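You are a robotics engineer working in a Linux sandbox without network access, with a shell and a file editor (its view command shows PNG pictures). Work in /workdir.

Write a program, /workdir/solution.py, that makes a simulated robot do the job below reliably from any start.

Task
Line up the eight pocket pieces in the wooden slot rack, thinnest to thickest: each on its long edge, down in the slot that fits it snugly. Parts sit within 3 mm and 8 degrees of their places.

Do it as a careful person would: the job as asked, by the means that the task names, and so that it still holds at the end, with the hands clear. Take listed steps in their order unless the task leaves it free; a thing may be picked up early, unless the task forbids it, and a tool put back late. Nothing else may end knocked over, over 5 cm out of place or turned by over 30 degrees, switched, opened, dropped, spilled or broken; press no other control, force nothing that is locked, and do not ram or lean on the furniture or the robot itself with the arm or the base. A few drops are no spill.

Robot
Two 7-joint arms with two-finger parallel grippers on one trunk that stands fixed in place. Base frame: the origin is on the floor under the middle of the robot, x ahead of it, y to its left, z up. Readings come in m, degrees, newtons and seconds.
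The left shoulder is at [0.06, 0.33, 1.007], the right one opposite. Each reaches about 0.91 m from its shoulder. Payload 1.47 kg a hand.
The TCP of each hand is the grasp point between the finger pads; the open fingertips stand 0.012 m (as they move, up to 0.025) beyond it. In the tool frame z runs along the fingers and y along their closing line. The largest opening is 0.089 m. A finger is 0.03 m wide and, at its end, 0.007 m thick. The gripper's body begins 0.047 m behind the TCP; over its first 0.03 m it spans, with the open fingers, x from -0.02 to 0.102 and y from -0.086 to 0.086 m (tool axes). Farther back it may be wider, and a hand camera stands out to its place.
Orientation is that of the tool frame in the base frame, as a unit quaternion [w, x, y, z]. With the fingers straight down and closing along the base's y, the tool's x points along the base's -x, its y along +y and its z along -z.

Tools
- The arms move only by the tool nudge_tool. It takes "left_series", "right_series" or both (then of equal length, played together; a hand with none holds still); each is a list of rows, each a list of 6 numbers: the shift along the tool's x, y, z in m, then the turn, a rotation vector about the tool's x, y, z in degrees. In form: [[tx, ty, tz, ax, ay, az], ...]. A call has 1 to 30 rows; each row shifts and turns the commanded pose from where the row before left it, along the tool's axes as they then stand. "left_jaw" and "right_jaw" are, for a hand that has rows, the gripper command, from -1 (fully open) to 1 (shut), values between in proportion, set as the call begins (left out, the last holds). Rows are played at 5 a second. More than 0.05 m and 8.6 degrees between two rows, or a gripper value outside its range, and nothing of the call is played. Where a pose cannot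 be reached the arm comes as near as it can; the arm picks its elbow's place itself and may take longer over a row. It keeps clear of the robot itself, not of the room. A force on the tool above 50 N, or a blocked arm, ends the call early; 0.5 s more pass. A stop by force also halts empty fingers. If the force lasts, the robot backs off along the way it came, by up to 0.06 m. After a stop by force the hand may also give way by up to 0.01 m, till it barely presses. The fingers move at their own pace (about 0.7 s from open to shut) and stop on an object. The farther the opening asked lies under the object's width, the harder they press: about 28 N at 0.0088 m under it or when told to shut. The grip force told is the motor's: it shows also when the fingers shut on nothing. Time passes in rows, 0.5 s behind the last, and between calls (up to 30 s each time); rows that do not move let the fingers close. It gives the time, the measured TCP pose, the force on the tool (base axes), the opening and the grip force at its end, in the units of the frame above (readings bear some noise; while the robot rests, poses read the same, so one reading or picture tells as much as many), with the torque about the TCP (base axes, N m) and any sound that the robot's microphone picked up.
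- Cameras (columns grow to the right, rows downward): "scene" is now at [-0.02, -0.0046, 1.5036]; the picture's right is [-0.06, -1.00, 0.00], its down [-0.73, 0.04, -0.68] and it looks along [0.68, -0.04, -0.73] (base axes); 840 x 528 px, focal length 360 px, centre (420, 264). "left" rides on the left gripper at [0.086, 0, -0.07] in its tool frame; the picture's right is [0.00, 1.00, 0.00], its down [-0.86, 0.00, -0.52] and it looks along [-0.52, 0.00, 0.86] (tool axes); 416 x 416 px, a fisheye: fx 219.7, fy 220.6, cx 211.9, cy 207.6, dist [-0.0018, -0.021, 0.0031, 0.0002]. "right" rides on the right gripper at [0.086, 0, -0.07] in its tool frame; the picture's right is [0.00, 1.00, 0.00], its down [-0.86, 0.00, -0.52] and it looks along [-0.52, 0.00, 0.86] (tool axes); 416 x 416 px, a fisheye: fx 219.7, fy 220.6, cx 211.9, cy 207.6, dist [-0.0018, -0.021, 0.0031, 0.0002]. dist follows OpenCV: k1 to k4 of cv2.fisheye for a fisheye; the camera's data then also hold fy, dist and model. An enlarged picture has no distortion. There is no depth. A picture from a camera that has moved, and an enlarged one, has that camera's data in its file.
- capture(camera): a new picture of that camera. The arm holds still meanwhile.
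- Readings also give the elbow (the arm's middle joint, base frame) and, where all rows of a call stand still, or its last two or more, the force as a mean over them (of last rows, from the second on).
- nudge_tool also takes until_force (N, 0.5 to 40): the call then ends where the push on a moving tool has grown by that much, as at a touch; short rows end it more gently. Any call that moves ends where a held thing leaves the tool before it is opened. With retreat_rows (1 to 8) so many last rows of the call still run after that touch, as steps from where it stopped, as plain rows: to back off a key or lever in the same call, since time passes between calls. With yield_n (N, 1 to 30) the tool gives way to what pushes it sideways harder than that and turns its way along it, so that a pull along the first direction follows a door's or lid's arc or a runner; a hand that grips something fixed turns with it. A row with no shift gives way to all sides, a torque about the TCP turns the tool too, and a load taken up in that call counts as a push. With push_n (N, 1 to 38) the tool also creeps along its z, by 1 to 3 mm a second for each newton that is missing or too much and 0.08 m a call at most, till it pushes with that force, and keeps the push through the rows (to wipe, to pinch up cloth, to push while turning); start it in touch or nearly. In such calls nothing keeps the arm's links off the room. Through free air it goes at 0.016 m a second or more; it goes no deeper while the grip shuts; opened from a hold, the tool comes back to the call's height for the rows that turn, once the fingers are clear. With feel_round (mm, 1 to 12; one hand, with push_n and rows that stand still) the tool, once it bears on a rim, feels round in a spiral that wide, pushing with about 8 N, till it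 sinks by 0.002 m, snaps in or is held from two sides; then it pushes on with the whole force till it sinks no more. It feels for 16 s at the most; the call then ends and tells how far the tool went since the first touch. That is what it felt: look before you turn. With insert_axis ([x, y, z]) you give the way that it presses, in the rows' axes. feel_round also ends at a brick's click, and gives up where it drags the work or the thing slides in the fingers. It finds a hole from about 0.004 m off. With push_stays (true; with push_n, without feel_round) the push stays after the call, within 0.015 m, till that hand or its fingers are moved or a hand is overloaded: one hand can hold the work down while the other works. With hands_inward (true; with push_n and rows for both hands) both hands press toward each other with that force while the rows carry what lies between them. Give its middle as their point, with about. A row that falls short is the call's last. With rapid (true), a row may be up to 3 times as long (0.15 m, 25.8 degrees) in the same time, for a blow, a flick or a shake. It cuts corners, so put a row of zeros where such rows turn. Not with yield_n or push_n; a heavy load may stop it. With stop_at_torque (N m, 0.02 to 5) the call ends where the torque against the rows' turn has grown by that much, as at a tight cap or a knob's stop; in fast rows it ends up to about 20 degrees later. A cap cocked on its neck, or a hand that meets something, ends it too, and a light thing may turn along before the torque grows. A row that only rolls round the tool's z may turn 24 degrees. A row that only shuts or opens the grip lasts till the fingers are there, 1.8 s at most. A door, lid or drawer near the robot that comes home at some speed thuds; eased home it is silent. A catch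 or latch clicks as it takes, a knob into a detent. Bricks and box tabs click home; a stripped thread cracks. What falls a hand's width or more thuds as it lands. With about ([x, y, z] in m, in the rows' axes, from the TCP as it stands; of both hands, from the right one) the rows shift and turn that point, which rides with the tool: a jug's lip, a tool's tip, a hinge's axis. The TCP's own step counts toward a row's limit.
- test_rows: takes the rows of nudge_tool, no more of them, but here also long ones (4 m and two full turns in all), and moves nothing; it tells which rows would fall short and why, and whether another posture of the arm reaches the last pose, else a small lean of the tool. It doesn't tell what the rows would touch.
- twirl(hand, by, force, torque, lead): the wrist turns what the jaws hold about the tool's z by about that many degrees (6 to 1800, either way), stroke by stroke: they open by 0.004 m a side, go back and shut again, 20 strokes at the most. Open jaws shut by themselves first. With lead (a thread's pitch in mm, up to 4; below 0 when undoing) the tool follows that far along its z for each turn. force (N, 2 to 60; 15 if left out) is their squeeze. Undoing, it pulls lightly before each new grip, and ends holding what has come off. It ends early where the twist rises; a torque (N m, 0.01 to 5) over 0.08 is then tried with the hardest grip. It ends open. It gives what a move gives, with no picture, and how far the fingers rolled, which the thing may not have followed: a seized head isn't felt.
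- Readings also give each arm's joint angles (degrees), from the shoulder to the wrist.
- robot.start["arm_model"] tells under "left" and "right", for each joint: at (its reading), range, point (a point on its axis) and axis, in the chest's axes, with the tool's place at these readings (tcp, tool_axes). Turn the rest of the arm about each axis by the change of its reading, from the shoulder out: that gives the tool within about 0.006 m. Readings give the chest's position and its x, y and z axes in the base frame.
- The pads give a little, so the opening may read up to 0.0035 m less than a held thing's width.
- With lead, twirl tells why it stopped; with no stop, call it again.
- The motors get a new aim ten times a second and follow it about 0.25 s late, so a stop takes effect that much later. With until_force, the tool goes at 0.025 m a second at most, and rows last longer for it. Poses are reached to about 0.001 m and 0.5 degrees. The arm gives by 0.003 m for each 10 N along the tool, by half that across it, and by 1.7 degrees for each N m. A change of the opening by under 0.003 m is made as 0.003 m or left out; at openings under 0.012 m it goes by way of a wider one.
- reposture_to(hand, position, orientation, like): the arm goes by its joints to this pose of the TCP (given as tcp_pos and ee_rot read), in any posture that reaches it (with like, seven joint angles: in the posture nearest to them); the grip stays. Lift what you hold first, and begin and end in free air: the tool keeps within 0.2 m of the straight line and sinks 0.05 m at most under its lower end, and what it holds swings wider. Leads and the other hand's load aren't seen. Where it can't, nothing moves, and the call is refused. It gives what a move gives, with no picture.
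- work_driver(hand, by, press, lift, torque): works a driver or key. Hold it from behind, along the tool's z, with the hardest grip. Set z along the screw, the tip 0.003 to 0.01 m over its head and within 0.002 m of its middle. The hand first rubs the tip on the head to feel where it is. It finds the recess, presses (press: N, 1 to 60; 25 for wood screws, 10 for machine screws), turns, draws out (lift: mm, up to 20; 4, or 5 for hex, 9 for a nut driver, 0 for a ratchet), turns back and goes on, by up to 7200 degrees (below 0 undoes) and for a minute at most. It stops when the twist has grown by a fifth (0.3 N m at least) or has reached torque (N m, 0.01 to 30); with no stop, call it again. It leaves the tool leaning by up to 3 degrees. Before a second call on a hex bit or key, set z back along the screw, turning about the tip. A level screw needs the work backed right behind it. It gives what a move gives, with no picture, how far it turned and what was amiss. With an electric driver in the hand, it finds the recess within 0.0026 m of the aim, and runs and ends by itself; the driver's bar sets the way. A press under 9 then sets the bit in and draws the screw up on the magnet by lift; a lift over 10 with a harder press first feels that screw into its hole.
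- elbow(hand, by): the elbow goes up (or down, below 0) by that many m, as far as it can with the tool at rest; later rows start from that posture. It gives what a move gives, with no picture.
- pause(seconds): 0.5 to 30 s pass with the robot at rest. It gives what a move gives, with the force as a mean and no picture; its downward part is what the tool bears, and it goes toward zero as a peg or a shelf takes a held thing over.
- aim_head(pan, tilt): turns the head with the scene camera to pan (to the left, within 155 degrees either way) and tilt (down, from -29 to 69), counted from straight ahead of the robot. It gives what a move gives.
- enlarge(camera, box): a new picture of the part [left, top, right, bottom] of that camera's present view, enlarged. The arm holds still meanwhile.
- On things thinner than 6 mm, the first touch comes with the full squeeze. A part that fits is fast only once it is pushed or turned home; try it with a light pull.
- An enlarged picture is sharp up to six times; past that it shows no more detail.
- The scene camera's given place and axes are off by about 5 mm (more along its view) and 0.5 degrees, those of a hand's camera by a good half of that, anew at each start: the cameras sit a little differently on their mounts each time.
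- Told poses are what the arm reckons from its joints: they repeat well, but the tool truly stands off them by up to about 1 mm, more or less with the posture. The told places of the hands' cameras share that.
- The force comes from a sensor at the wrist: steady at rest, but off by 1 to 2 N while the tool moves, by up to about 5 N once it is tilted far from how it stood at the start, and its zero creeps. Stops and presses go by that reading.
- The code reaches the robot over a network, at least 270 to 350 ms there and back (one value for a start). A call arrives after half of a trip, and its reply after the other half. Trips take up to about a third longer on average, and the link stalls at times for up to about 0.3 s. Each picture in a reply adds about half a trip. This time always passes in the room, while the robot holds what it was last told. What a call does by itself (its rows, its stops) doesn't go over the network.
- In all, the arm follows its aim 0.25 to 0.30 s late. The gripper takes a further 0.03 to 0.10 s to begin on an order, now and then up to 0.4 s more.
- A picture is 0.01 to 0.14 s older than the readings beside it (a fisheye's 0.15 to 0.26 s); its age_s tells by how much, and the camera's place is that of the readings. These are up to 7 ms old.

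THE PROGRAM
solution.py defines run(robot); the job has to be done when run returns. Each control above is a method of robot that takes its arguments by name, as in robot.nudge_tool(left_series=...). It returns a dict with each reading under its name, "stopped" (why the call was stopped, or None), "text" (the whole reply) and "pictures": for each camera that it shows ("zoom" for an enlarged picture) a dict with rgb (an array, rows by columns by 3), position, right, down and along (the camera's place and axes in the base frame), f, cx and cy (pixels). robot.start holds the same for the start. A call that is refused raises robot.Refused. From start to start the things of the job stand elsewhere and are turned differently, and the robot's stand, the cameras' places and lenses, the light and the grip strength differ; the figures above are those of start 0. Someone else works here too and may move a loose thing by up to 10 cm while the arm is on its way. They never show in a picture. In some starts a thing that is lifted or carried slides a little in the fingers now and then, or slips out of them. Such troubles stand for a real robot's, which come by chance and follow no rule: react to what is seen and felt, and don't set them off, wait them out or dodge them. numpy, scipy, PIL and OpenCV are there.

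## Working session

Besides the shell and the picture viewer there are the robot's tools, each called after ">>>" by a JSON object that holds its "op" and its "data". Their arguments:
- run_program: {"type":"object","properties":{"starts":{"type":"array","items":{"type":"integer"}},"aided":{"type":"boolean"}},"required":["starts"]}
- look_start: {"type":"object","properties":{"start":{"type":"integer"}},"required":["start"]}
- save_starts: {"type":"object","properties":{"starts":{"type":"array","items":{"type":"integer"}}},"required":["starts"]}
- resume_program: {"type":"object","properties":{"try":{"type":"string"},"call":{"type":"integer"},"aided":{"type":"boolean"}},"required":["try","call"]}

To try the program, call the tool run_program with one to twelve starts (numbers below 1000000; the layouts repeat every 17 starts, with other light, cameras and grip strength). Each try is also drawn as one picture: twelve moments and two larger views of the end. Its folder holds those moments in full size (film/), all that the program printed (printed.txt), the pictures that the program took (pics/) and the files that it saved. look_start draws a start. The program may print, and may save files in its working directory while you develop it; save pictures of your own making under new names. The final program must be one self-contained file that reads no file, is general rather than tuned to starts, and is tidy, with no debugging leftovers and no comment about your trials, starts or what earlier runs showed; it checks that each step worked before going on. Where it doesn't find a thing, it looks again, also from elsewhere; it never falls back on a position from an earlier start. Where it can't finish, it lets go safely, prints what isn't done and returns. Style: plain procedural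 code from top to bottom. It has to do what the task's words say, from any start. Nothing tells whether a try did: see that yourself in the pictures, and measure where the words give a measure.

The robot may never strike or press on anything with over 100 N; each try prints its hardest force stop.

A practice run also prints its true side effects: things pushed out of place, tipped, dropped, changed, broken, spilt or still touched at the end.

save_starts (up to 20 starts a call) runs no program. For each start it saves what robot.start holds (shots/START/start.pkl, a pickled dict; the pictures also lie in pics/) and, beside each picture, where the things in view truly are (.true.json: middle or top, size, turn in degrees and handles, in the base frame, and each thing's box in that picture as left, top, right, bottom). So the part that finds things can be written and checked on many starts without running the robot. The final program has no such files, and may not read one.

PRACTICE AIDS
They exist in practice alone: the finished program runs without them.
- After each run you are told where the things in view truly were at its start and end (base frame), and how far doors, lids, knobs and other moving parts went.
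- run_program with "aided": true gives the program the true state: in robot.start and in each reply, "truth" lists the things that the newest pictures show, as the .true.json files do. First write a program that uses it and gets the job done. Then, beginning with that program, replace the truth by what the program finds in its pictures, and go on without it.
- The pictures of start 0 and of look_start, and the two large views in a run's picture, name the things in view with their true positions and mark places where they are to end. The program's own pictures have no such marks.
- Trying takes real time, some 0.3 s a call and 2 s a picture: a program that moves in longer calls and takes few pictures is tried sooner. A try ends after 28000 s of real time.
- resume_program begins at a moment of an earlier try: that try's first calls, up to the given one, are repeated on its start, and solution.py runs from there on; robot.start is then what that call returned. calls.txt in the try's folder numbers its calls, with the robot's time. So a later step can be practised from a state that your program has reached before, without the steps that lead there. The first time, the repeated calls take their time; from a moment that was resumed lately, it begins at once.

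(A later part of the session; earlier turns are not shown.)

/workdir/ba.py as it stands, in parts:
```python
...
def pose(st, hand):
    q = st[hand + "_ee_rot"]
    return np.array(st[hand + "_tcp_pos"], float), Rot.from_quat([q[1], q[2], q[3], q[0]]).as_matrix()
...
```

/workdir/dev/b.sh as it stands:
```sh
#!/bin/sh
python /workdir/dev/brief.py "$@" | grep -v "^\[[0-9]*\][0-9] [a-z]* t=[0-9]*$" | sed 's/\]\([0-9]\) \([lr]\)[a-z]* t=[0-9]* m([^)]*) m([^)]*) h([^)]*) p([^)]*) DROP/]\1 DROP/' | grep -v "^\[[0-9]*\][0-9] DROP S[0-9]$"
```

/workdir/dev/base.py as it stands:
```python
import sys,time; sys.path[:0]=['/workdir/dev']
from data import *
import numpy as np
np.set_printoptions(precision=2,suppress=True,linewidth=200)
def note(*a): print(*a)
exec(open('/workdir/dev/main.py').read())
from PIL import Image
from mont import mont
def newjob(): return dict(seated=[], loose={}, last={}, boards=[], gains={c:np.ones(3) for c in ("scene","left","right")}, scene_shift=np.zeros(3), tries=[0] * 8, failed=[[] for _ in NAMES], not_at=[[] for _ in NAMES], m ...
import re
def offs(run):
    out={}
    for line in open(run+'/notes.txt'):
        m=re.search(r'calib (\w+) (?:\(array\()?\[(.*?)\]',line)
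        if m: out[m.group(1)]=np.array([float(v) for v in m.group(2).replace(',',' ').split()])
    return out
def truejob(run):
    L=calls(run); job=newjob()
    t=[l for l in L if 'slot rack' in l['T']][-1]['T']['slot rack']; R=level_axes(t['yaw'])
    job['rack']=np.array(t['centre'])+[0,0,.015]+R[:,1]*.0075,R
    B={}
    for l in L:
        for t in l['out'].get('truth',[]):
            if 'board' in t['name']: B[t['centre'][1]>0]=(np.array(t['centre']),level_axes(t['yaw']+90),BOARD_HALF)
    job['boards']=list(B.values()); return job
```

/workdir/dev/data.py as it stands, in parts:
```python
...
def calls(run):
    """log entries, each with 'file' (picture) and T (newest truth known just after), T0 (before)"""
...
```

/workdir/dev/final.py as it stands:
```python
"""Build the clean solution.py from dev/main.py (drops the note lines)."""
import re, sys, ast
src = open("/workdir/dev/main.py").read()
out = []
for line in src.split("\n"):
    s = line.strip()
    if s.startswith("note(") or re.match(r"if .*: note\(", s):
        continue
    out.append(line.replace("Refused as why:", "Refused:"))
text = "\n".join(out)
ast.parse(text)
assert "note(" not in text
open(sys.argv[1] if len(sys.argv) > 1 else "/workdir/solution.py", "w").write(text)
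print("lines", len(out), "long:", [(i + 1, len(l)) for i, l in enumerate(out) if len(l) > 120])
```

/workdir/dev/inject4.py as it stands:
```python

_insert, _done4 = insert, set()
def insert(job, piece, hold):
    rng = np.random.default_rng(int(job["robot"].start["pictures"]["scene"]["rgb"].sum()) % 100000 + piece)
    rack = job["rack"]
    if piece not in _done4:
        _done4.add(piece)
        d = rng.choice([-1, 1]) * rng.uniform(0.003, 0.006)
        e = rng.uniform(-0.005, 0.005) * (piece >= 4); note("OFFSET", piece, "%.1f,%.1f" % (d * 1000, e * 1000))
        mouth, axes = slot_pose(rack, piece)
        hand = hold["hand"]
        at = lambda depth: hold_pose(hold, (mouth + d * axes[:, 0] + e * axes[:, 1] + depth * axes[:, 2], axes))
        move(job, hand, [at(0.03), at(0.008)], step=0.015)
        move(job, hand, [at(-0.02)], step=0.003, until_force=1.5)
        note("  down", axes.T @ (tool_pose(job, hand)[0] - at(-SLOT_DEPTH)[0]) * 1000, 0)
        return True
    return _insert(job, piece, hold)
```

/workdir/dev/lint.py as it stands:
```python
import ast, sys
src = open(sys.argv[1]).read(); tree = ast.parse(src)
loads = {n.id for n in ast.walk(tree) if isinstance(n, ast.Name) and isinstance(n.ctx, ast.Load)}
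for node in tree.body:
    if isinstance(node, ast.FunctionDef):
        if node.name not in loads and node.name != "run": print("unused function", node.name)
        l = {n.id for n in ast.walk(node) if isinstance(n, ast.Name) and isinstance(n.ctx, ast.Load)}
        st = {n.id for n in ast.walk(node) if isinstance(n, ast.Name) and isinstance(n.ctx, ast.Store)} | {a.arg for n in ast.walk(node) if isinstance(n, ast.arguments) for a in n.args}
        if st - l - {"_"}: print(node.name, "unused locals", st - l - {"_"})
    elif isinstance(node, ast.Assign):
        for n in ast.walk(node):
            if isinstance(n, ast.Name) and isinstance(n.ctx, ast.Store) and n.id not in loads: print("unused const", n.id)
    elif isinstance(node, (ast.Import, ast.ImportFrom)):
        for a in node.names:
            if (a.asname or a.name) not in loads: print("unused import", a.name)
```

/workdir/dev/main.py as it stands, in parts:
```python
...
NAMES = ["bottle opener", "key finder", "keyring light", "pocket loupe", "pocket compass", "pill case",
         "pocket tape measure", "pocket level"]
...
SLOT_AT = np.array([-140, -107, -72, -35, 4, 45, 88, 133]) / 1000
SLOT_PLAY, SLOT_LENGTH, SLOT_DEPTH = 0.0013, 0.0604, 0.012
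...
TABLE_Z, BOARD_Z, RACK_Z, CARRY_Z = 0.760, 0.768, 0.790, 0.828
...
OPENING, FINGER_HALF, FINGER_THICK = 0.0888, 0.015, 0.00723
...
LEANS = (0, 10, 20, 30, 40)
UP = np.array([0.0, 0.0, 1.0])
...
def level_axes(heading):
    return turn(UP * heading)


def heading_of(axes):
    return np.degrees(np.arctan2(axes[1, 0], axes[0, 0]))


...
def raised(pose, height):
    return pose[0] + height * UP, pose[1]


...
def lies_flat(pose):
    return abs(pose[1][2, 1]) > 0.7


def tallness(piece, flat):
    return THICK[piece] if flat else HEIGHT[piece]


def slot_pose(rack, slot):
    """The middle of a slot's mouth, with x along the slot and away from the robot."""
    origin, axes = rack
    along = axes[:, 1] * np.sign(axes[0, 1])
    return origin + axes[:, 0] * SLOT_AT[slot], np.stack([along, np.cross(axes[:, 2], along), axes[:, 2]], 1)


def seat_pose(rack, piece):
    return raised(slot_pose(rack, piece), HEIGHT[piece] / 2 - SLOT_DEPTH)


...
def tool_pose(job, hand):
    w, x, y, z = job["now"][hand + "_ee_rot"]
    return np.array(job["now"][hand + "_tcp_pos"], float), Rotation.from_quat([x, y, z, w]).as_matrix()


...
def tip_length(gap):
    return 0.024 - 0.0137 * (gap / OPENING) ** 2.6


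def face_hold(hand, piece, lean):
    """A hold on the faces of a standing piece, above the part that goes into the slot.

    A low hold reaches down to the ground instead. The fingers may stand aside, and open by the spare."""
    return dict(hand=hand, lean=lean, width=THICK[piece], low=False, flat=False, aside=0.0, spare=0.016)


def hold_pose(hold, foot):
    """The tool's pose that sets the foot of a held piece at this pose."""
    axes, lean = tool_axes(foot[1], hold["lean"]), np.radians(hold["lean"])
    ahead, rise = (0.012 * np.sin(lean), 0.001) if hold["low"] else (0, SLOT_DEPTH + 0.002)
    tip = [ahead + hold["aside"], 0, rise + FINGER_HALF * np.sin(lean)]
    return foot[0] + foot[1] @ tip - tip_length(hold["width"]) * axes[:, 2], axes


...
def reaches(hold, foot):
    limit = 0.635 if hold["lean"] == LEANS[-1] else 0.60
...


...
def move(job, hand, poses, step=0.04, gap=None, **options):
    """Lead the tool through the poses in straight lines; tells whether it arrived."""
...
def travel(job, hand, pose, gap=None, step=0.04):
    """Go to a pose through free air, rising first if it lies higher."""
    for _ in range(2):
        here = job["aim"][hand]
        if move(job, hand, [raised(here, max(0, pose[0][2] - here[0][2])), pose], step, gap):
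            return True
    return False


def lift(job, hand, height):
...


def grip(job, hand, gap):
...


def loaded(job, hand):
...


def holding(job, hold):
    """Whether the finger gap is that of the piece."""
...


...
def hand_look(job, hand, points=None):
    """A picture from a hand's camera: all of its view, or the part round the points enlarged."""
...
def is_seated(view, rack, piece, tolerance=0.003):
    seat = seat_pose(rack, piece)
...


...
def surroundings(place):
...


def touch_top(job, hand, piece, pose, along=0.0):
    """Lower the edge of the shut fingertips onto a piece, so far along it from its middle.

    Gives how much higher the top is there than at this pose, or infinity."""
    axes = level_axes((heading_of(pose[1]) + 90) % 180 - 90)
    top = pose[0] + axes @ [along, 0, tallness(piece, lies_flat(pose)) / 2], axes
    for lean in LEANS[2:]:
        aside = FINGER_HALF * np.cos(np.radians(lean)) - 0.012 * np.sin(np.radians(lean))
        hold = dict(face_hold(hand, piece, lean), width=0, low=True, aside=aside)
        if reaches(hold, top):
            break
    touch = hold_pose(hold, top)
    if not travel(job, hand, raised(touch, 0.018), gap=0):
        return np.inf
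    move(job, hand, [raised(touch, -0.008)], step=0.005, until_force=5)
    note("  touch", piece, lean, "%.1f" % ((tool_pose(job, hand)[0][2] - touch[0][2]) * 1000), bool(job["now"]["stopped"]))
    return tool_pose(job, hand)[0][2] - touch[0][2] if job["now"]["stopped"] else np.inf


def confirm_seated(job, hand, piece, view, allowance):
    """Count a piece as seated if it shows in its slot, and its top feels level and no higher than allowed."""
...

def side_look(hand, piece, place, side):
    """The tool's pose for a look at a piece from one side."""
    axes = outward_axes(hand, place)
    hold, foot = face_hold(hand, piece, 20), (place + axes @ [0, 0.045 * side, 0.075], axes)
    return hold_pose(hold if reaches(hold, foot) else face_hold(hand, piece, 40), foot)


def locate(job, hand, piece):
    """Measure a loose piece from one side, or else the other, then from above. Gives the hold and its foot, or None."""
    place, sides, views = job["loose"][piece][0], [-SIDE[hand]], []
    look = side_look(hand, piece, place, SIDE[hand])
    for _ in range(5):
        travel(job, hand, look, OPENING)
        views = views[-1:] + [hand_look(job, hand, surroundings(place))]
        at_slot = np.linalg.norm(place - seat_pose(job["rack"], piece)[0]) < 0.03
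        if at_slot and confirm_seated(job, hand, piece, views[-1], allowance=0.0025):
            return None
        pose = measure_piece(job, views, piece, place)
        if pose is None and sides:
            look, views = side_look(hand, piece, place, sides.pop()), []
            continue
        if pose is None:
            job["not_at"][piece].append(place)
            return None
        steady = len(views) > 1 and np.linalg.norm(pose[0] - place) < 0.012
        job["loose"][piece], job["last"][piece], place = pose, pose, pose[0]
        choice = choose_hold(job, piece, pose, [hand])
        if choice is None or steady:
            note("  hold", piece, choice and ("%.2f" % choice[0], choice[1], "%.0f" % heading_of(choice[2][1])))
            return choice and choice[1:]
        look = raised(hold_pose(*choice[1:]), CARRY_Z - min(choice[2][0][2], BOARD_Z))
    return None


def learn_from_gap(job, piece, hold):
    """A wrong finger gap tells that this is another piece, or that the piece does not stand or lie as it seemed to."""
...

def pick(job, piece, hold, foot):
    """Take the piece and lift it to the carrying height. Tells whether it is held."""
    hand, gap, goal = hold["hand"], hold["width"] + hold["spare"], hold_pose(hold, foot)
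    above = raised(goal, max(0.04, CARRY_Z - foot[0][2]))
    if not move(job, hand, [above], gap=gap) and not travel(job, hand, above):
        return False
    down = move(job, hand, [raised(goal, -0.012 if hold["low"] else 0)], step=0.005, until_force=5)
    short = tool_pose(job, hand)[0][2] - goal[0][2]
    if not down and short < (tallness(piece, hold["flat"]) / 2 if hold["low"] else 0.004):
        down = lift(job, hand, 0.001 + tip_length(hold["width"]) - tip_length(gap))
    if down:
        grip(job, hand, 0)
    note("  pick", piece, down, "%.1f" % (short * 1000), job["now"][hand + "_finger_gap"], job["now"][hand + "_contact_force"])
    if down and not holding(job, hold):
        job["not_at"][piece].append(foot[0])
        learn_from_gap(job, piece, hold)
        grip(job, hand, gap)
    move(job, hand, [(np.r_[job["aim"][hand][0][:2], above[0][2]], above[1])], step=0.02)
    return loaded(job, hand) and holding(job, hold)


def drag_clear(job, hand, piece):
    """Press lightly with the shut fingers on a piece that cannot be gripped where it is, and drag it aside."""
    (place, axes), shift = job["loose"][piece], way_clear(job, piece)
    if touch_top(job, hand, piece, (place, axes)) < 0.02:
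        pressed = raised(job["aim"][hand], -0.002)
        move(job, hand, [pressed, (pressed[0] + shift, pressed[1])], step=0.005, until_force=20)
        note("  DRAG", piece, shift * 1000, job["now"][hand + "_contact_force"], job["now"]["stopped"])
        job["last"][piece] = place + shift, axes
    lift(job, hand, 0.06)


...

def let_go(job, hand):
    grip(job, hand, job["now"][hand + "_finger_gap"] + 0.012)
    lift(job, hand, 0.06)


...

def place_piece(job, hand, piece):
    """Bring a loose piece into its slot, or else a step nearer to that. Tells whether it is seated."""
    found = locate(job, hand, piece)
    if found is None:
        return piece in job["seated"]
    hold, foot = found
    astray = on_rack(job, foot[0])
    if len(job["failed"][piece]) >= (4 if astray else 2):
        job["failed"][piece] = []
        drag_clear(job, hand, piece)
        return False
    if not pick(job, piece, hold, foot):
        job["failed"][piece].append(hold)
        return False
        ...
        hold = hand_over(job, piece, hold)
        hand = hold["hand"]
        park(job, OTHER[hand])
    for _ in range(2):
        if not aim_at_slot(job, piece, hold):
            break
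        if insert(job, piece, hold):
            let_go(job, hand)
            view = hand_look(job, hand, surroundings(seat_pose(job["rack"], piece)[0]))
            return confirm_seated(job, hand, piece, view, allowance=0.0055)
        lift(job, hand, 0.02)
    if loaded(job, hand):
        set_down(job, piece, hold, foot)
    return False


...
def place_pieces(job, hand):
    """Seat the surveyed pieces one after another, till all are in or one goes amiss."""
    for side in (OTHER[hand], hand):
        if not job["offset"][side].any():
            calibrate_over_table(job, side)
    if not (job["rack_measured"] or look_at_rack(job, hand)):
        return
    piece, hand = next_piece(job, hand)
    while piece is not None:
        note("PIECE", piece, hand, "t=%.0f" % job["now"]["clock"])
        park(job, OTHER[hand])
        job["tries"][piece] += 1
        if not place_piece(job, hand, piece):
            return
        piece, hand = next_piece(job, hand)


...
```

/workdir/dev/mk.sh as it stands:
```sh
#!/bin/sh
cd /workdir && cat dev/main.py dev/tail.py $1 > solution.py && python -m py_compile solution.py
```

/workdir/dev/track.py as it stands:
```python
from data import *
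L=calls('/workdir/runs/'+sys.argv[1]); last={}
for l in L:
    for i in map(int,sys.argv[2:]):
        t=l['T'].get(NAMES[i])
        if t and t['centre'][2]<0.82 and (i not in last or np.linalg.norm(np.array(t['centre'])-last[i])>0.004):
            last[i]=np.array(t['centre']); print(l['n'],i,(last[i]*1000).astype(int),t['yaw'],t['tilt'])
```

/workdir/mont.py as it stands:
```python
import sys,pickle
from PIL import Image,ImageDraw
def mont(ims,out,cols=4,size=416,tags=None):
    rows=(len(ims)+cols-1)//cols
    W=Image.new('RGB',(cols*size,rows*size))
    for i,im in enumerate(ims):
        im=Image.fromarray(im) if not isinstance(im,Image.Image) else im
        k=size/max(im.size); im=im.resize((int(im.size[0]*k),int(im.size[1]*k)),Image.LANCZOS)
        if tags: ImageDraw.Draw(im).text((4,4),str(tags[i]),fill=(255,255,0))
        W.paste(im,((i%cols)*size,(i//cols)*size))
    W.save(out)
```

```bash
cd /workdir/dev && cat > t31.py <<'EOF'
exec(open('/workdir/dev/base.py').read())
import pickle
good=[];bad=[]
for run in sorted(glob.glob('/workdir/runs/0*')):
    tag=run.split('/')[-1]
    if tag[:3] not in ('020','021','024','025','026','027'): continue
    L=calls(run); lines=open(run+'/notes.txt').read().split('\n')
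    for k,line in enumerate(lines):
        m=re.match(r'\[(\d+)\] +seated\? (\d) (\S+) (\S+) (\S+) \[(.*?)\] \[(.*?)\]',line)
        if not m: continue
        n,i=int(m[1]),int(m[2]); l=L[n-1]
        if l['args'].get('camera')=='scene' or NAMES[i] not in l['T'] or 'slot rack' not in l['T']: continue
        t=l['T'][NAMES[i]]; r=l['T']['slot rack']; R=level_axes(r['yaw'])
        d=R.T@(np.array(t['centre'])-np.array(r['centre'])-R[:,1]*.0075-R[:,0]*SLOT_AT[i])*1000
        off=np.array([float(v) for v in m[6].split()]); rot=[float(v) for v in m[7].split()]
        touch=[x.split()[4] for x in lines[k+1:k+3] if ' touch ' in x]
        row=(tag,n,i,float(m[3]),float(m[4]),float(m[5]),off[:2],rot[0],d[:2].round(1),t['tilt'],touch)
        (good if t['tilt']<4 and np.abs(d[:2]).max()<2 and t['centre'][2]<0.80 else bad).append(row)
print(len(good),len(bad))
print('lowest shares of seated:'); [print(*r) for r in sorted(good,key=lambda r:r[3])[:10]]
print('not seated but passing:'); [print(*r) for r in bad if r[3]+r[4]>0.8 and np.linalg.norm(r[6])<3 and r[5]<5.5]
EOF
python t31.py; cd ..; python - <<'EOF'
import re,glob,numpy as np
S=[]
for f in sorted(glob.glob("runs/0*/notes.txt")):
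    if f[5:8] not in ("018","019","023"): continue
    L=open(f).read().split("\n")
    for a,b in zip(L,L[1:]):
        if " down " in a and "seated?" in b: S.append((float(b.split()[3]),float(b.split()[4]),b.split()[2],f[5:-10]))
print(len(S),sorted(S)[:12])
EOF
```

```text
262 92
lowest shares of seated:
025_start1 276 7 0.65 -0.13 -0.4 [-1.38 -0.34] 15.74 [0.3 1.7] 1 []
025_start1 276 6 0.65 0.35 0.1 [-2.02  0.16] -4.48 [0.4 0.6] 1 []
025_start1 460 7 0.73 0.34 0.4 [-2.46 -0.52] -6.82 [0.3 1.7] 1 []
025_start1 528 7 0.73 0.34 0.5 [-2.43 -0.46] -6.84 [0.3 1.7] 1 []
020_start15 455 5 0.74 0.74 0.8 [3.32 1.67] 1.79 [-0.3  1.4] 0 []
020_start15 420 5 0.75 0.74 0.8 [3.24 1.68] 1.79 [-0.3  1.4] 0 []
020_start15 491 5 0.76 0.74 0.8 [3.31 1.68] 1.81 [-0.3  1.4] 0 []
025_start1 377 7 0.76 0.34 0.4 [-2.52 -0.56] -6.8 [0.3 1.7] 1 []
025_start1 528 4 0.76 0.47 0.5 [3.99 0.64] -0.36 [ 0.5 -0.3] 1 []
020_start15 325 5 0.77 0.73 0.8 [3.28 1.76] 2.07 [-0.3  1.4] 0 []
not seated but passing:
020_start15 260 3 1.0 0.32 0.8 [ 0.37 -0.69] 0.03 [-0.6 -0. ] 180 []
020_start15 325 3 0.9 0.14 0.1 [ 1.1  -0.33] -2.68 [-0.6 -0. ] 180 []
020_start15 385 3 0.9 0.14 0.1 [ 1.1  -0.29] -2.54 [-0.6 -0. ] 180 []
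020_start15 420 3 0.94 0.14 0.1 [ 1.09 -0.25] -2.76 [-0.6 -0. ] 180 []
020_start15 455 3 0.9 0.14 0.1 [ 1.1  -0.31] -2.94 [-0.6 -0. ] 180 []
020_start15 491 3 0.9 0.14 0.1 [ 1.09 -0.34] -2.69 [-0.6 -0. ] 180 []
020_start29 66 2 1.0 0.73 1.3 [1.21 0.02] -1.85 [0.5 2.5] 0 []
020_start29 148 2 0.95 0.81 0.3 [-0.92 -1.24] -2.88 [0.5 2.5] 0 []
020_start29 271 3 1.0 0.13 1.0 [1.6  0.53] -0.22 [-0.5  1. ] 180 []
020_start29 315 1 1.0 0.97 1.2 [ 0.07 -0.44] -0.34 [ 0.3 -0. ] 180 []
021_start29 166 1 0.97 0.9 1.1 [0.99 0.19] 0.15 [-0.6  2. ] 0 []
024_start12 56 4 0.92 0.4 0.5 [1.06 0.71] 1.47 [-0.3  2.3] 0 []
024_start12 106 0 0.96 0.87 -0.1 [ 1.33 -0.2 ] -0.12 [0.3 2.3] 0 []
024_start4 112 0 0.87 0.75 0.5 [2.57 0.42] 9.09 [0.2 3.2] 14 []
025_start13 51 0 1.0 0.91 -0.2 [0.67 0.76] -1.65 [0.2 2.4] 0 ['-0.4']
025_start15 57 4 0.99 0.63 -0.8 [1.33 0.42] 1.18 [-1.3  2.3] 0 ['-0.5']
025_start4 175 6 0.97 0.56 0.2 [ 1.61 -0.34] 0.46 [-0.4  2.1] 0 ['-0.6']
026_start1 94 7 0.9 0.33 3.8 [-0.26  0.74] -0.14 [2.1 3.2] 0 ['11.2', '5.8']
026_start1 106 7 0.63 0.29 0.9 [ 0.58 -2.81] -1.8 [-1.2 -0.7] 52 ['6.0', '6.1']
026_start1 202 7 0.54 0.47 0.5 [-2.16  0.38] 1.15 [ 0.  -1.4] 57 ['6.1', '6.5']
026_start13 124 0 0.79 0.72 1.0 [2.29 0.47] 7.23 [-0.2  4.3] 14 ['6.6', '-0.6']
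026_start13 131 0 0.98 0.71 -0.9 [-0.22 -1.9 ] -1.05 [0.2 2.4] 0 ['-0.6', '-0.4']
026_start4 34 7 1.0 1.0 -0.2 [0.09 0.58] 5.59 [-0.2 -0.5] 13 ['1.1', '-0.9']
026_start4 140 3 0.99 0.49 0.8 [0.73 0.22] 0.47 [-0.3 -2.3] 11 ['-0.3', '-0.4']
026_start4 182 5 0.99 0.3 -0.6 [ 2.23 -0.13] -0.37 [-0.4  1.8] 13 ['-0.4', '-0.5']
026_start4 202 6 0.91 0.75 2.8 [-2.83 -0.13] -0.18 [-0.2 -1.9] 10 ['-0.9', '-0.8']
027_start1 94 7 0.87 0.37 3.5 [-0.05  0.41] 12.92 [-2.3  4.2] 2 ['11.1', '5.0']
027_start1 106 7 0.69 0.79 0.4 [ 0.44 -2.78] -4.73 [ 2. -1.] 50 ['6.9', '5.2']
027_start1 113 7 0.74 0.8 2.6 [ 0.75 -0.82] 13.51 [ 0.8 -0.2] 56 ['6.0', '6.5']
027_start1 132 7 0.76 0.77 3.3 [ 2.17 -0.49] 17.11 [ 0.8 -0.2] 56 ['5.1', '5.1']
027_start1 261 5 1.0 0.55 0.2 [1.84 1.08] 2.24 [ 0.7 -1. ] 179 ['0.5', '0.2']
027_start1 339 7 0.69 0.8 0.8 [ 0.24 -2.76] -0.04 [ 2. -1.] 48 ['6.4', '5.7']
027_start1 346 7 0.7 0.78 3.2 [ 0.02 -0.03] 19.13 [ 1.  -1.2] 58 ['5.9', '5.5']
027_start1 390 7 0.72 0.8 2.5 [ 0.36 -1.19] 14.25 [ 1.  -1.2] 58 ['6.1', '5.9']
027_start1 456 7 1.0 0.45 -2.3 [2.23 0.34] 0.57 [-0.2 -0.4] 179 ['-0.4', '-0.5']
027_start12 97 0 0.97 0.71 1.1 [ 0.97 -0.26] 0.77 [0.3 2.3] 11 ['5.7', '-0.1']
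027_start12 129 4 0.62 0.36 0.5 [-1.03  0.08] 0.18 [ 8.5 -0.4] 90 ['-5.8', '-5.4']
027_start12 301 4 0.97 0.62 2.8 [0.7  0.36] 0.88 [0.5 0.2] 180 ['-0.7', '-0.9']
027_start12 352 6 0.98 0.53 1.1 [ 0.62 -0.5 ] 0.4 [-0.2  0.4] 180 ['-0.8', '-0.7']
027_start3 54 4 0.57 0.28 1.2 [ 0.63 -1.59] -2.19 [ 9.7 -0.8] 90 ['-5.9', '-6.3']
027_start3 97 0 0.99 0.88 1.4 [-2.01 -1.32] 3.24 [-0.4 -2.8] 14 ['0.5', '6.1']
027_start3 191 5 0.67 0.17 0.9 [2.   1.78] -0.17 [-4.1 -5.4] 2 ['12.2', '12.0']
027_start3 246 6 0.57 0.66 0.5 [ 1.03 -0.11] 4.4 [-5.4  1.8] 65 ['-4.1', '-3.9']
027_start3 279 6 0.51 0.63 1.0 [ 0.27 -0.41] 5.07 [-4.3  0.9] 65 ['-4.2', '-3.4']
027_start3 302 4 0.9 0.51 0.9 [ 1.4  -0.11] -1.35 [-0.4  0.7] 180 ['-1.2', '-1.0']
027_start3 316 6 0.87 0.76 0.9 [0.27 2.05] -9.48 [-4.3 -0.1] 67 ['-3.8', '-4.4']
027_start7 34 1 1.0 0.97 1.5 [-0.69 -0.8 ] 2.88 [-0.8  2.5] 1 ['-0.1', '-0.3']
027_start7 144 6 0.43 0.66 1.3 [-2.88 -0.55] -16.01 [-4.7  1.5] 66 ['-1.9', '-1.8']
027_start7 167 6 0.49 0.67 0.9 [-2.79  0.11] -12.59 [-5.   0.6] 69 ['-1.8', '-2.2']
027_start7 189 5 0.82 0.61 1.7 [0.2  0.31] 17.16 [ 3.2 -0.3] 50 ['2.8', '2.4']
027_start7 229 0 0.89 0.59 1.3 [ 0.94 -0.17] 0.97 [-0.4  5.1] 14 ['0.2', '5.6']
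027_start7 250 6 0.56 0.66 0.8 [-2.33 -0.65] -15.99 [-5.   0.6] 71 ['-2.0', '-2.0']
027_start7 264 6 0.82 0.89 1.9 [ 0.27 -1.57] 6.2 [-4.3 -0.7] 67 ['-2.1', '-2.2']
262 [(0.8, 0.3, '6', '023_start133'), (0.81, 0.36, '6', '018_start105'), (0.85, 0.29, '7', '019_start122'), (0.86, 0.4, '6', '018_start111'), (0.86, 0.41, '4', '023_start139'), (0.86, 0.64, '0', '018_start110'), (0.86, 0.82, '0', '023_start131'), (0.87, 0.43, '6', '023_start139'), (0.87, 0.53, '4', '019_start116'), (0.89, 0.32, '4', '019_start112'), (0.89, 0.35, '7', '023_start138'), (0.89, 0.4, '4', '018_start104')]
```

```bash
cd /workdir && python - <<'EOF'
p = "dev/main.py"
s = open(p).read()
def rep(a, b):
    global s
    assert s.count(a) == 1, (s.count(a), a)
    s = s.replace(a, b)
a = s.index("def touch_top"); b = s.index("def side_look(")
s = s[:a] + s[b:]
rep('''        at_slot = np.linalg.norm(place - seat_pose(job["rack"], piece)[0]) < 0.03
        if at_slot and confirm_seated(job, hand, piece, views[-1], allowance=0.0025):
            return None
''', '')
a = s.index("def pick("); b = s.index("def drag_clear(")
s = s[:a] + '''def close_on(job, piece, hold, foot):
    """Come down round the piece from the carrying height and shut the fingers. Tells whether they got there."""
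    hand, gap, goal = hold["hand"], hold["width"] + hold["spare"], hold_pose(hold, foot)
    above = raised(goal, max(0.04, CARRY_Z - foot[0][2]))
    if not move(job, hand, [above], gap=gap) and not travel(job, hand, above):
        return False
    down = move(job, hand, [raised(goal, -0.012 if hold["low"] else 0)], step=0.005, until_force=5)
    short = tool_pose(job, hand)[0][2] - goal[0][2]
    if not down and short < (tallness(piece, hold["flat"]) / 2 if hold["low"] else 0.004):
        down = lift(job, hand, 0.001 + tip_length(hold["width"]) - tip_length(gap))
    if down:
        grip(job, hand, 0)
    note("  pick", piece, down, "%.1f" % (short * 1000), job["now"][hand + "_finger_gap"], job["now"][hand + "_contact_force"])
    return down


def pick(job, piece, hold, foot):
    """Take the piece and lift it to the carrying height. Tells whether it is held."""
    hand = hold["hand"]
    if close_on(job, piece, hold, foot) and not holding(job, hold):
        job["not_at"][piece].append(foot[0])
        learn_from_gap(job, piece, hold)
        grip(job, hand, hold["width"] + hold["spare"])
    place, axes = raised(hold_pose(hold, foot), max(0.04, CARRY_Z - foot[0][2]))
    move(job, hand, [(np.r_[job["aim"][hand][0][:2], place[2]], axes)], step=0.02)
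    return loaded(job, hand) and holding(job, hold)


def touch_top(job, hand, piece, pose, along=0.0):
    """Lower the edge of the shut fingertips onto a piece, so far along it from its middle.

    Gives how much higher the top is there than at this pose, or infinity."""
    axes = level_axes((heading_of(pose[1]) + 90) % 180 - 90)
    top = pose[0] + axes @ [along, 0, tallness(piece, lies_flat(pose)) / 2], axes
    for lean in LEANS[2:]:
        aside = FINGER_HALF * np.cos(np.radians(lean)) - 0.012 * np.sin(np.radians(lean))
        hold = dict(face_hold(hand, piece, lean), width=0, low=True, aside=aside)
        if reaches(hold, top):
            break
    touch = hold_pose(hold, top)
    if not travel(job, hand, raised(touch, 0.018), gap=0):
        return np.inf
    move(job, hand, [raised(touch, -0.008)], step=0.005, until_force=5)
    note("  touch", piece, lean, "%.1f" % ((tool_pose(job, hand)[0][2] - touch[0][2]) * 1000), bool(job["now"]["stopped"]))
    return tool_pose(job, hand)[0][2] - touch[0][2] if job["now"]["stopped"] else np.inf


''' + s[b:]
rep('''def place_piece(job, hand, piece):
    """Bring a loose piece into its slot, or else a step nearer to that. Tells whether it is seated."""
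    found = locate(job, hand, piece)
    if found is None:
        return piece in job["seated"]
''', '''def looks_seated(job, hand, piece):
    return is_seated(hand_look(job, hand, surroundings(seat_pose(job["rack"], piece)[0])), job["rack"], piece)


def feels_seated(job, hand, piece):
    """Whether the piece's top is level and about as high as it should be, and so not propped on the slot's end."""
    heights = [touch_top(job, hand, piece, seat_pose(job["rack"], piece), along) for along in (0.014, -0.014)]
    lift(job, hand, 0.04)
    return -0.003 < min(heights) and max(heights) < 0.0055 and np.ptp(heights) < 0.0015


def already_seated(job, hand, piece):
    """Check a piece that was found at its slot: by sight, by the finger gap that it stands upright, and by touch."""
    mouth, axes = slot_pose(job["rack"], piece)
    foot, holds = (mouth - SLOT_DEPTH * UP, axes), [face_hold(hand, piece, lean) for lean in LEANS]
    hold = next((hold for hold in holds if reaches(hold, foot)), holds[-1])
    travel(job, hand, raised(hold_pose(hold, foot), 0.06), OPENING)
    if not looks_seated(job, hand, piece):
        return False
    upright = close_on(job, piece, hold, foot) and holding(job, hold)
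    let_go(job, hand)
    return upright and feels_seated(job, hand, piece)


def place_piece(job, hand, piece):
    """Bring a loose piece into its slot, or else a step nearer to that. Tells whether it is seated."""
    at_slot = np.linalg.norm(job["loose"][piece][0] - seat_pose(job["rack"], piece)[0]) < 0.03
    if at_slot and already_seated(job, hand, piece):
        del job["loose"][piece]
        return True
    found = locate(job, hand, piece)
    if found is None:
        return False
''')
rep('''            view = hand_look(job, hand, surroundings(seat_pose(job["rack"], piece)[0]))
            return confirm_seated(job, hand, piece, view, allowance=0.0055)
''', '''            return looks_seated(job, hand, piece) and feels_seated(job, hand, piece)
''')
rep('''        if not place_piece(job, hand, piece):
            return
''', '''        if not place_piece(job, hand, piece):
            return
        job["seated"].append(piece)
''')
open(p, "w").write(s)
EOF
python - <<'EOF'
s=open('/workdir/dev/inject4.py').read()
s=s.replace("        return True\n","        let_go(job, hand)\n        raise _Abort()\n")
s+='''
class _Abort(Exception): pass
_pp4 = place_piece
def place_piece(job, hand, piece):
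    try: return _pp4(job, hand, piece)
    except _Abort: return False
'''
open('/workdir/dev/inject4.py','w').write(s)
EOF
python dev/final.py dev/clean.py && python dev/lint.py dev/clean.py; dev/mk.sh dev/inject4.py && echo built
```

```text
lines 1245 long: []
built
```

>>> {"op": "run_program", "data": {"starts": [1,12,7,3], "aided": true}}

```text
start 1: the program ran to its end; ended at 1051 s after 450 calls; force stops 0; side effects: none; picture: runs/028_start1/film.png
truly, at the start (base frame, m): slot rack middle [0.542, -0.04, 0.778], turned 77.0 degrees; bottle opener middle [0.498, -0.355, 0.781], turned -81.0 degrees; key finder middle [0.603, 0.317, 0.783], turned -107.0 degrees; keyring light middle [0.585, -0.262, 0.781], turned 83.0 degrees; pocket loupe middle [0.497, 0.246, 0.783], turned -91.0 degrees; pocket compass middle [0.515, 0.334, 0.784], turned 83.0 degrees; pill case middle [0.588, -0.352, 0.782], turned -98.0 degrees; pocket tape measure middle [0.495, -0.265, 0.785], turned -86.0 degrees; pocket level middle [0.586, 0.229, 0.781], turned -105.0 degrees; line-up parts board middle [0.541, -0.308, 0.764], turned -89.0 degrees; line-up parts board middle [0.55, 0.281, 0.764], turned -101.0 degrees; steel carabiner middle [0.719, -0.379, 0.767], turned -82.0 degrees; capsule cap middle [0.72, -0.447, 0.802], turned -90.0 degrees; pill capsule middle [0.72, -0.447, 0.782], turned -90.0 degrees; orange slider pen middle [0.763, -0.402, 0.769], turned -86.0 degrees
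truly, at the end (base frame, m): slot rack middle [0.541, -0.041, 0.778], turned 77.0 degrees; bottle opener middle [0.5, -0.174, 0.796], turned -104.0 degrees; key finder middle [0.508, -0.142, 0.798], turned -103.0 degrees; keyring light middle [0.516, -0.108, 0.796], turned 77.0 degrees; pocket loupe middle [0.526, -0.073, 0.796], turned -104.0 degrees; pocket compass middle [0.534, -0.034, 0.797], turned 77.0 degrees; pill case middle [0.544, 0.005, 0.795], turned -104.0 degrees; pocket tape measure middle [0.555, 0.047, 0.796], turned -103.0 degrees; pocket level middle [0.564, 0.091, 0.792], turned -104.0 degrees; line-up parts board middle [0.541, -0.308, 0.764], turned -88.0 degrees; capsule cap middle [0.72, -0.447, 0.802], turned -90.0 degrees; yellow fob light middle [0.717, -0.489, 0.768], turned -29.0 degrees; fob light button middle [0.726, -0.494, 0.773], slid to -0.0 (shut 0.0, open 0.002); pill capsule middle [0.72, -0.447, 0.782], turned -90.0 degrees; digital caliper middle [0.732, 0.641, 0.763], turned -88.0 degrees; line-up parts board middle [0.55, 0.281, 0.764], turned -101.0 degrees
truly, parts that move: caliper slider slides from 0 (shut) to 150 (open) mm: -0 at the start, -0 to -0 on the way, -0 at the end; fob light button slides from 0 (shut) to 2 (open) mm: -0 at the start, -0 to -0 on the way, -0 at the end; carabiner gate turns from 0 (shut) to 32 (open) degrees: -0 at the start, -0 to -0 on the way, -0 at the end; orange pen thumb slider slides from 0 (shut) to 8 (open) mm: 0 at the start, 0 to 0 on the way, 0 at the end; tare key slides from 0 (shut) to 2 (open) mm: -0 at the start, -0 to -0 on the way, -0 at the end; lifting lever turns from 0 (shut) to 38 (open) degrees: -0 at the start, -0 to -0 on the way, -0 at the end; gauge plunger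 slides from 0 (shut) to 30 (open) mm: -0 at the start, -0 to -0 on the way, -0 at the end; scale power key slides from 0 (shut) to 2 (open) mm: -0 at the start, -0 to -0 on the way, -0 at the end
All eight pieces stand in their slots.

start 12: the program ran to its end; ended at 798 s after 350 calls; force stops 0; side effects: none; picture: runs/028_start12/film.png
truly, at the start (base frame, m): slot rack middle [0.609, 0.01, 0.775], turned -86.0 degrees; bottle opener middle [0.548, -0.333, 0.781], turned -82.0 degrees; key finder middle [0.643, 0.377, 0.783], turned -99.0 degrees; keyring light middle [0.637, -0.242, 0.781], turned 82.0 degrees; pocket loupe middle [0.549, 0.292, 0.783], turned -83.0 degrees; pocket compass middle [0.553, 0.382, 0.784], turned 91.0 degrees; pill case middle [0.638, -0.332, 0.782], turned -99.0 degrees; pocket tape measure middle [0.547, -0.243, 0.785], turned -87.0 degrees; pocket level middle [0.639, 0.287, 0.781], turned -97.0 degrees; line-up parts board middle [0.593, -0.287, 0.764], turned -90.0 degrees; line-up parts board middle [0.596, 0.335, 0.764], turned -93.0 degrees
truly, at the end (base frame, m): slot rack middle [0.609, 0.01, 0.775], turned -86.0 degrees; bottle opener middle [0.607, 0.15, 0.791], turned -86.0 degrees; key finder middle [0.611, 0.117, 0.793], turned -86.0 degrees; keyring light middle [0.614, 0.082, 0.791], turned 94.0 degrees; pocket loupe middle [0.616, 0.045, 0.793], turned -86.0 degrees; pocket compass middle [0.618, 0.006, 0.794], turned -86.0 degrees; pill case middle [0.62, -0.034, 0.792], turned -86.0 degrees; pocket tape measure middle [0.624, -0.077, 0.795], turned -86.0 degrees; pocket level middle [0.627, -0.122, 0.791], turned -86.0 degrees; line-up parts board middle [0.596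, 0.335, 0.764], turned -93.0 degrees; line-up parts board middle [0.593, -0.287, 0.764], turned -90.0 degrees
truly, parts that move: carabiner gate turns from 0 (shut) to 32 (open) degrees: -0 at the start, -0 to -0 on the way, -0 at the end; lifting lever turns from 0 (shut) to 38 (open) degrees: -0 at the start, -0 to -0 on the way, -0 at the end; gauge plunger slides from 0 (shut) to 30 (open) mm: -0 at the start, -0 to -0 on the way, -0 at the end; tare key slides from 0 (shut) to 2 (open) mm: -0 at the start, -0 to -0 on the way, -0 at the end; scale power key slides from 0 (shut) to 2 (open) mm: -0 at the start, -0 to -0 on the way, -0 at the end; orange pen thumb slider slides from 0 (shut) to 8 (open) mm: 0 at the start, 0 to 0 on the way, 0 at the end
All eight pieces stand in their slots.

start 7: the program ran to its end; ended at 935 s after 417 calls; force stops 0; side effects: none; picture: runs/028_start7/film.png
truly, at the start (base frame, m): slot rack middle [0.584, -0.007, 0.778], turned 107.0 degrees; bottle opener middle [0.559, -0.411, 0.781], turned -87.0 degrees; key finder middle [0.668, 0.31, 0.783], turned -94.0 degrees; keyring light middle [0.657, -0.329, 0.781], turned 77.0 degrees; pocket loupe middle [0.581, 0.217, 0.783], turned -78.0 degrees; pocket compass middle [0.578, 0.307, 0.784], turned 96.0 degrees; pill case middle [0.649, -0.419, 0.782], turned -104.0 degrees; pocket tape measure middle [0.568, -0.321, 0.785], turned -92.0 degrees; pocket level middle [0.671, 0.22, 0.781], turned -92.0 degrees
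truly, at the end (base frame, m): slot rack middle [0.584, -0.007, 0.778], turned 106.0 degrees; bottle opener middle [0.616, -0.143, 0.791], turned -74.0 degrees; key finder middle [0.608, -0.112, 0.794], turned -74.0 degrees; keyring light middle [0.596, -0.079, 0.793], turned 107.0 degrees; pocket loupe middle [0.586, -0.043, 0.795], turned -74.0 degrees; pocket compass middle [0.576, -0.005, 0.797], turned 106.0 degrees; pill case middle [0.564, 0.034, 0.796], turned 106.0 degrees; pocket tape measure middle [0.553, 0.075, 0.799], turned -74.0 degrees; pocket level middle [0.539, 0.119, 0.797], turned -73.0 degrees; line-up parts board middle [0.608, -0.37, 0.764], turned -95.0 degrees; capsule cap middle [0.77, -0.497, 0.802], turned -90.0 degrees
truly, parts that move: lifting lever turns from 0 (shut) to 38 (open) degrees: -0 at the start, -0 to -0 on the way, -0 at the end; tare key slides from 0 (shut) to 2 (open) mm: -0 at the start, -0 to -0 on the way, -0 at the end; scale power key slides from 0 (shut) to 2 (open) mm: -0 at the start, -0 to -0 on the way, -0 at the end; carabiner gate turns from 0 (shut) to 32 (open) degrees: -0 at the start, -0 to -0 on the way, -0 at the end; orange pen thumb slider slides from 0 (shut) to 8 (open) mm: 0 at the start, 0 to 0 on the way, 0 at the end; fob light button slides from 0 (shut) to 2 (open) mm: -0 at the start, -0 to -0 on the way, -0 at the end; gauge plunger slides from 0 (shut) to 30 (open) mm: -0 at the start, -0 to -0 on the way, -0 at the end
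All eight pieces stand in their slots.

start 3: the program ran to its end; ended at 2014 s after 791 calls; force stops 0; side effects: none; picture: runs/028_start3/film.png
truly, at the start (base frame, m): slot rack middle [0.6, 0.103, 0.775], turned -93.0 degrees; bottle opener middle [0.506, -0.234, 0.781], turned -81.0 degrees; key finder middle [0.606, 0.492, 0.783], turned -97.0 degrees; keyring light middle [0.595, -0.142, 0.781], turned 83.0 degrees; pocket loupe middle [0.514, 0.404, 0.783], turned -81.0 degrees; pocket compass middle [0.516, 0.494, 0.784], turned 93.0 degrees; pill case middle [0.596, -0.232, 0.782], turned -98.0 degrees; pocket tape measure middle [0.505, -0.144, 0.785], turned -86.0 degrees; pocket level middle [0.604, 0.402, 0.781], turned -95.0 degrees; line-up parts board middle [0.56, 0.448, 0.764], turned -91.0 degrees; line-up parts board middle [0.551, -0.188, 0.764], turned -89.0 degrees; pocket scale middle [0.772, 0.498, 0.769], turned -93.0 degrees; steel carabiner middle [0.719, -0.279, 0.767], turned -82.0 degrees
truly, at the end (base frame, m): slot rack middle [0.6, 0.103, 0.775], turned -93.0 degrees; bottle opener middle [0.616, 0.242, 0.791], turned -93.0 degrees; key finder middle [0.613, 0.209, 0.793], turned -93.0 degrees; keyring light middle [0.613, 0.175, 0.791], turned 87.0 degrees; pocket loupe middle [0.611, 0.138, 0.793], turned -94.0 degrees; pocket compass middle [0.608, 0.098, 0.794], turned 87.0 degrees; pill case middle [0.606, 0.058, 0.792], turned -93.0 degrees; pocket tape measure middle [0.495, 0.061, 0.77], turned -61.0 degrees; pocket level middle [0.6, -0.03, 0.791], turned -93.0 degrees; line-up parts board middle [0.56, 0.448, 0.764], turned -91.0 degrees; scale power key middle [0.73, 0.534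, 0.777], slid to -0.0 (shut 0.0, open 0.002); tare key middle [0.726, 0.466, 0.777], slid to -0.0 (shut 0.0, open 0.002); test pad middle [0.762, -0.518, 0.764], turned -93.0 degrees
truly, parts that move: scale power key slides from 0 (shut) to 2 (open) mm: -0 at the start, -0 to -0 on the way, -0 at the end; tare key slides from 0 (shut) to 2 (open) mm: -0 at the start, -0 to -0 on the way, -0 at the end; carabiner gate turns from 0 (shut) to 32 (open) degrees: -0 at the start, -0 to -0 on the way, -0 at the end; lifting lever turns from 0 (shut) to 38 (open) degrees: -0 at the start, -0 to -0 on the way, -0 at the end; gauge plunger slides from 0 (shut) to 30 (open) mm: -0 at the start, -0 to -0 on the way, -0 at the end; orange pen thumb slider slides from 0 (shut) to 8 (open) mm: 0 at the start, 0 to 0 on the way, 0 at the end; fob light button slides from 0 (shut) to 2 (open) mm: -0 at the start, -0 to -0 on the way, -0 at the end
Not in its slot: pocket tape measure
```

```bash
cd /workdir && dev/b.sh 028_start3 | cut -c1-250 | tail -42; cd dev; python track.py 028_start3 6
```

```text
== 028_start3
S1 NA right [-2.66 2.47 -2.3 ] shift [-1.44 0.12 -0. ]
[20]7 left t=55 m(0.88,0.56 604,402,782 u174) m(0.99,0.32 604,402,782 u174) h(-0.37 l0 w22 -6) p(T -0.0 21.9) d[-0.15 0.35 12.23] S1
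[39]7 right t=92 m(0.74,0.81 602,-31,791 u-4) m(0.74,0.63 605,-32,804 u176) m(0.74,0.63 605,-32,804 u177) h(-0.01 l0 w22 -3) p(T -0.1 0.0) S1
[57]7 left t=140 NA left [ 1.49 1.52 -3.57] p(T -0.5 33.3) m(0.69,0.71 604,-32,804 u177) m(0.78,0.62 604,-31,804 u176) h(1.15 l0 w22 -4) p(T -0.8 0.0) ABOVE1
[86]0 right t=211 m(0.90,0.74 508,-234,781 u8) m(0.99,0.89 507,-234,781 u9) h(0.21 l40 w8 9) p(T 0.1 8.1) d[-0.93 0.22 11.98] S1
[105]0 left t=264 p(T -0.6 8.1) m(0.98,0.75 617,245,791 u-3) m(0.95,0.60 617,243,803 u-3) m(0.93,0.63 616,244,803 u-3) h(-0.23 l0 w8 -3) p(T -0.5 0.0) S1
[145]4 left t=364 m(0.99,0.61 516,495,784 u3) m(0.99,0.54 517,495,784 u2) h(-0.48 l0 w16 2) p(T -0.3 15.9) d[-0.9 0.06 12.53] S1
[164]4 left t=398 p(F 15.2 31.5) m(0.87,0.49 606,90,797 f176) m(0.86,0.72 605,90,797 f175) h(0.33 l0 w58 85) p(T -2.4 58.5) spot 0.1 [500. 90. 760.] 0.0 S1
[188]2 right t=462 m(0.93,0.80 596,-143,782 u173) m(1.00,0.87 596,-143,782 u173) h(0.19 l30 w12 -7) p(T 0.8 12.0) d[ 1.03 -0.26 9.71] S1
[219]3 left t=553 m(0.92,0.30 514,405,783 u8) m(0.99,0.18 514,405,783 u8) h(-0.36 l0 w14 8) p(T 0.3 14.1) d[ 0.72 -0.21 12.67] S2
[250]1 left t=624 m(1.00,0.91 606,493,783 u172) m(1.00,0.94 607,493,783 u172) h(-0.45 l0 w10 -8) p(T 0.6 9.9) d[ 0.54 0.73 11.91] S3
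[281]5 right t=695 m(0.83,0.47 597,-233,782 u172) m(0.92,0.52 598,-233,782 u171) h(-0.09 l10 w18 -9) p(T 0.1 18.0) d[-0.54 -0.12 12.96] NA right [4.6 0.5 3.5] S4
[302]5 left t=735 m(0.74,0.65 606,52,792 u-6) m(0.88,0.68 607,55,799 f177) h(0.38 l0 w58 87) p(T -3.1 57.9) spot 0.1 [500. 0. 760.] 0.0 S4
[322]5 left t=792 m(0.82,0.85 503,2,774 u90) m(0.99,0.93 501,1,769 f89) h(0.00 l0 w58 -1) p(T -3.0 0.0) S4
[337]4 left t=839 m(0.96,0.48 501,92,768 f91) m(0.94,0.41 500,91,768 f91) h(-0.08 l0 w58 1) p(T -3.1 57.9) pass 0.0579 0.0159 [-0 spot 0.1 [500. -10. 760.] 0.0 ABOVE4
[370]6 right t=932 m(1.00,0.51 506,-144,785 u4) m(0.98,0.42 506,-144,785 u4) h(-0.13 l0 w20 4) p(T 0.1 20.1) d[ 0.12 0.18 12.74] S4
[389]6 left t=975 m(1.00,0.96 606,21,800 f-4) m(1.00,0.96 604,21,800 f-3) h(0.41 l0 w58 87) p(T -3.1 57.9) spot 0.1 [500. 60. 760.] 0.0 S4
[409]7 left t=1030 m(0.81,0.76 603,-23,803 u-4) m(0.95,0.51 602,-25,791 u-3) m(0.63,0.67 602,-32,791 u-3) h(2.85 l0 w22 -3) p(T 0.0 31.5) S4
[425]6 left t=1074 m(0.99,0.35 495,63,770 f91) m(0.87,0.13 495,62,770 f91) m(0.97,0.97 496,62,770 f90) m(0.90,0.13 495,62,770 f90) ABOVE4
[445]6 right t=1124 m(0.71,0.18 606,-28,807 u-2) m(0.70,0.35 607,-27,807 u2) h(-0.02 l0 w20 2) p(T -0.9 0.0) S4
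[459]5 left t=1156 m(0.85,0.70 449,15,774 u85) m(0.76,0.64 449,15,774 u87) h(0.72 l30 w18 87) p(T -0.7 29.1) S4
[473]5 right t=1197 m(0.84,0.55 449,14,774 u85) m(1.00,1.00 449,13,769 f85) h(1.14 l0 w58 -5) NA right [ 1.04 3.75 25.42] NA right [ 1.04 3.55 25.42] NA right [ -1.7 -0.1 -20.8] S4
[485]5 left t=1236 m(1.00,0.86 446,15,769 u85) m(0.99,0.93 448,14,769 f86) h(0.01 l0 w58 -4) p(T -3.2 57.9) pass 0.0579 0.018 [-0. spot 0.1 [ 600. -130. 768.] 0.0 ABOVE4
[518]6 left t=1328 m(0.63,0.46 613,-24,795 u178) m(0.65,0.35 601,-24,795 u-1) h(1.13 l0 w20 -1) p(T -0.9 21.9) S4
[578]6 left t=1471 m(0.98,0.42 495,62,770 f91) m(0.88,0.14 495,62,770 f91) m(0.99,0.98 495,62,770 f90) m(0.86,0.14 495,62,770 f90) S6
[614]6 left t=1544 m(0.98,0.39 494,63,770 f91) m(0.86,0.15 495,62,770 f90) m(0.97,0.97 496,62,770 f90) m(0.87,0.15 495,62,770 f90) S7
[629]6 left t=1572 m(0.98,0.42 494,62,770 f91) m(0.88,0.14 495,62,770 f91) m(0.99,0.97 495,62,770 f90) m(0.87,0.14 495,62,770 f91) S7
[642]6 right t=1604 m(0.81,-0.00 603,-32,807 u-3) m(0.96,0.01 601,-26,807 u177) S7
[651]6 left t=1630 m(0.98,0.43 494,63,770 f91) m(0.86,0.15 496,62,770 f90) m(1.00,0.98 495,62,770 f90) m(0.87,0.14 495,62,770 f91) ABOVE7
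[671]6 left t=1677 m(0.79,-0.00 615,18,795 u-3) m(1.00,0.00 606,14,795 u-3) S7
[683]6 right t=1708 m(0.99,-0.00 605,-32,807 u-3) m(0.98,0.01 601,-26,807 u177) S7 S7 ABOVE7
[705]6 left t=1770 m(0.93,0.28 496,63,770 f91) m(0.86,0.14 495,62,770 f91) m(0.98,0.97 496,62,770 f90) m(0.83,0.14 495,62,770 f91) S7 S7 S7 ABOVE7
[735]6 left t=1850 m(0.93,0.29 496,63,770 f91) m(0.86,0.15 495,62,770 f90) m(0.98,0.97 496,62,770 f90) m(0.86,0.15 495,62,770 f91) S7 S7 S7 ABOVE7
[765]6 right t=1932 m(0.77,0.29 593,-30,777 u177) m(0.75,-0.00 603,-30,807 u177) m(0.81,0.02 603,-26,807 u-3) S7
[776]6 right t=1961 m(0.83,-0.00 599,-32,807 u177) m(0.80,0.02 603,-25,807 u-3) S7
1 6 [ 505 -144  785] -86.0 0
381 6 [597  12 814] -93.0 1
382 6 [597  12 807] -93.0 1
383 6 [598  16 805] -93.0 11
384 6 [604  19 798] -93.0 68
402 6 [500  61 775] -179.0 68
403 6 [495  61 770] -61.0 90
```

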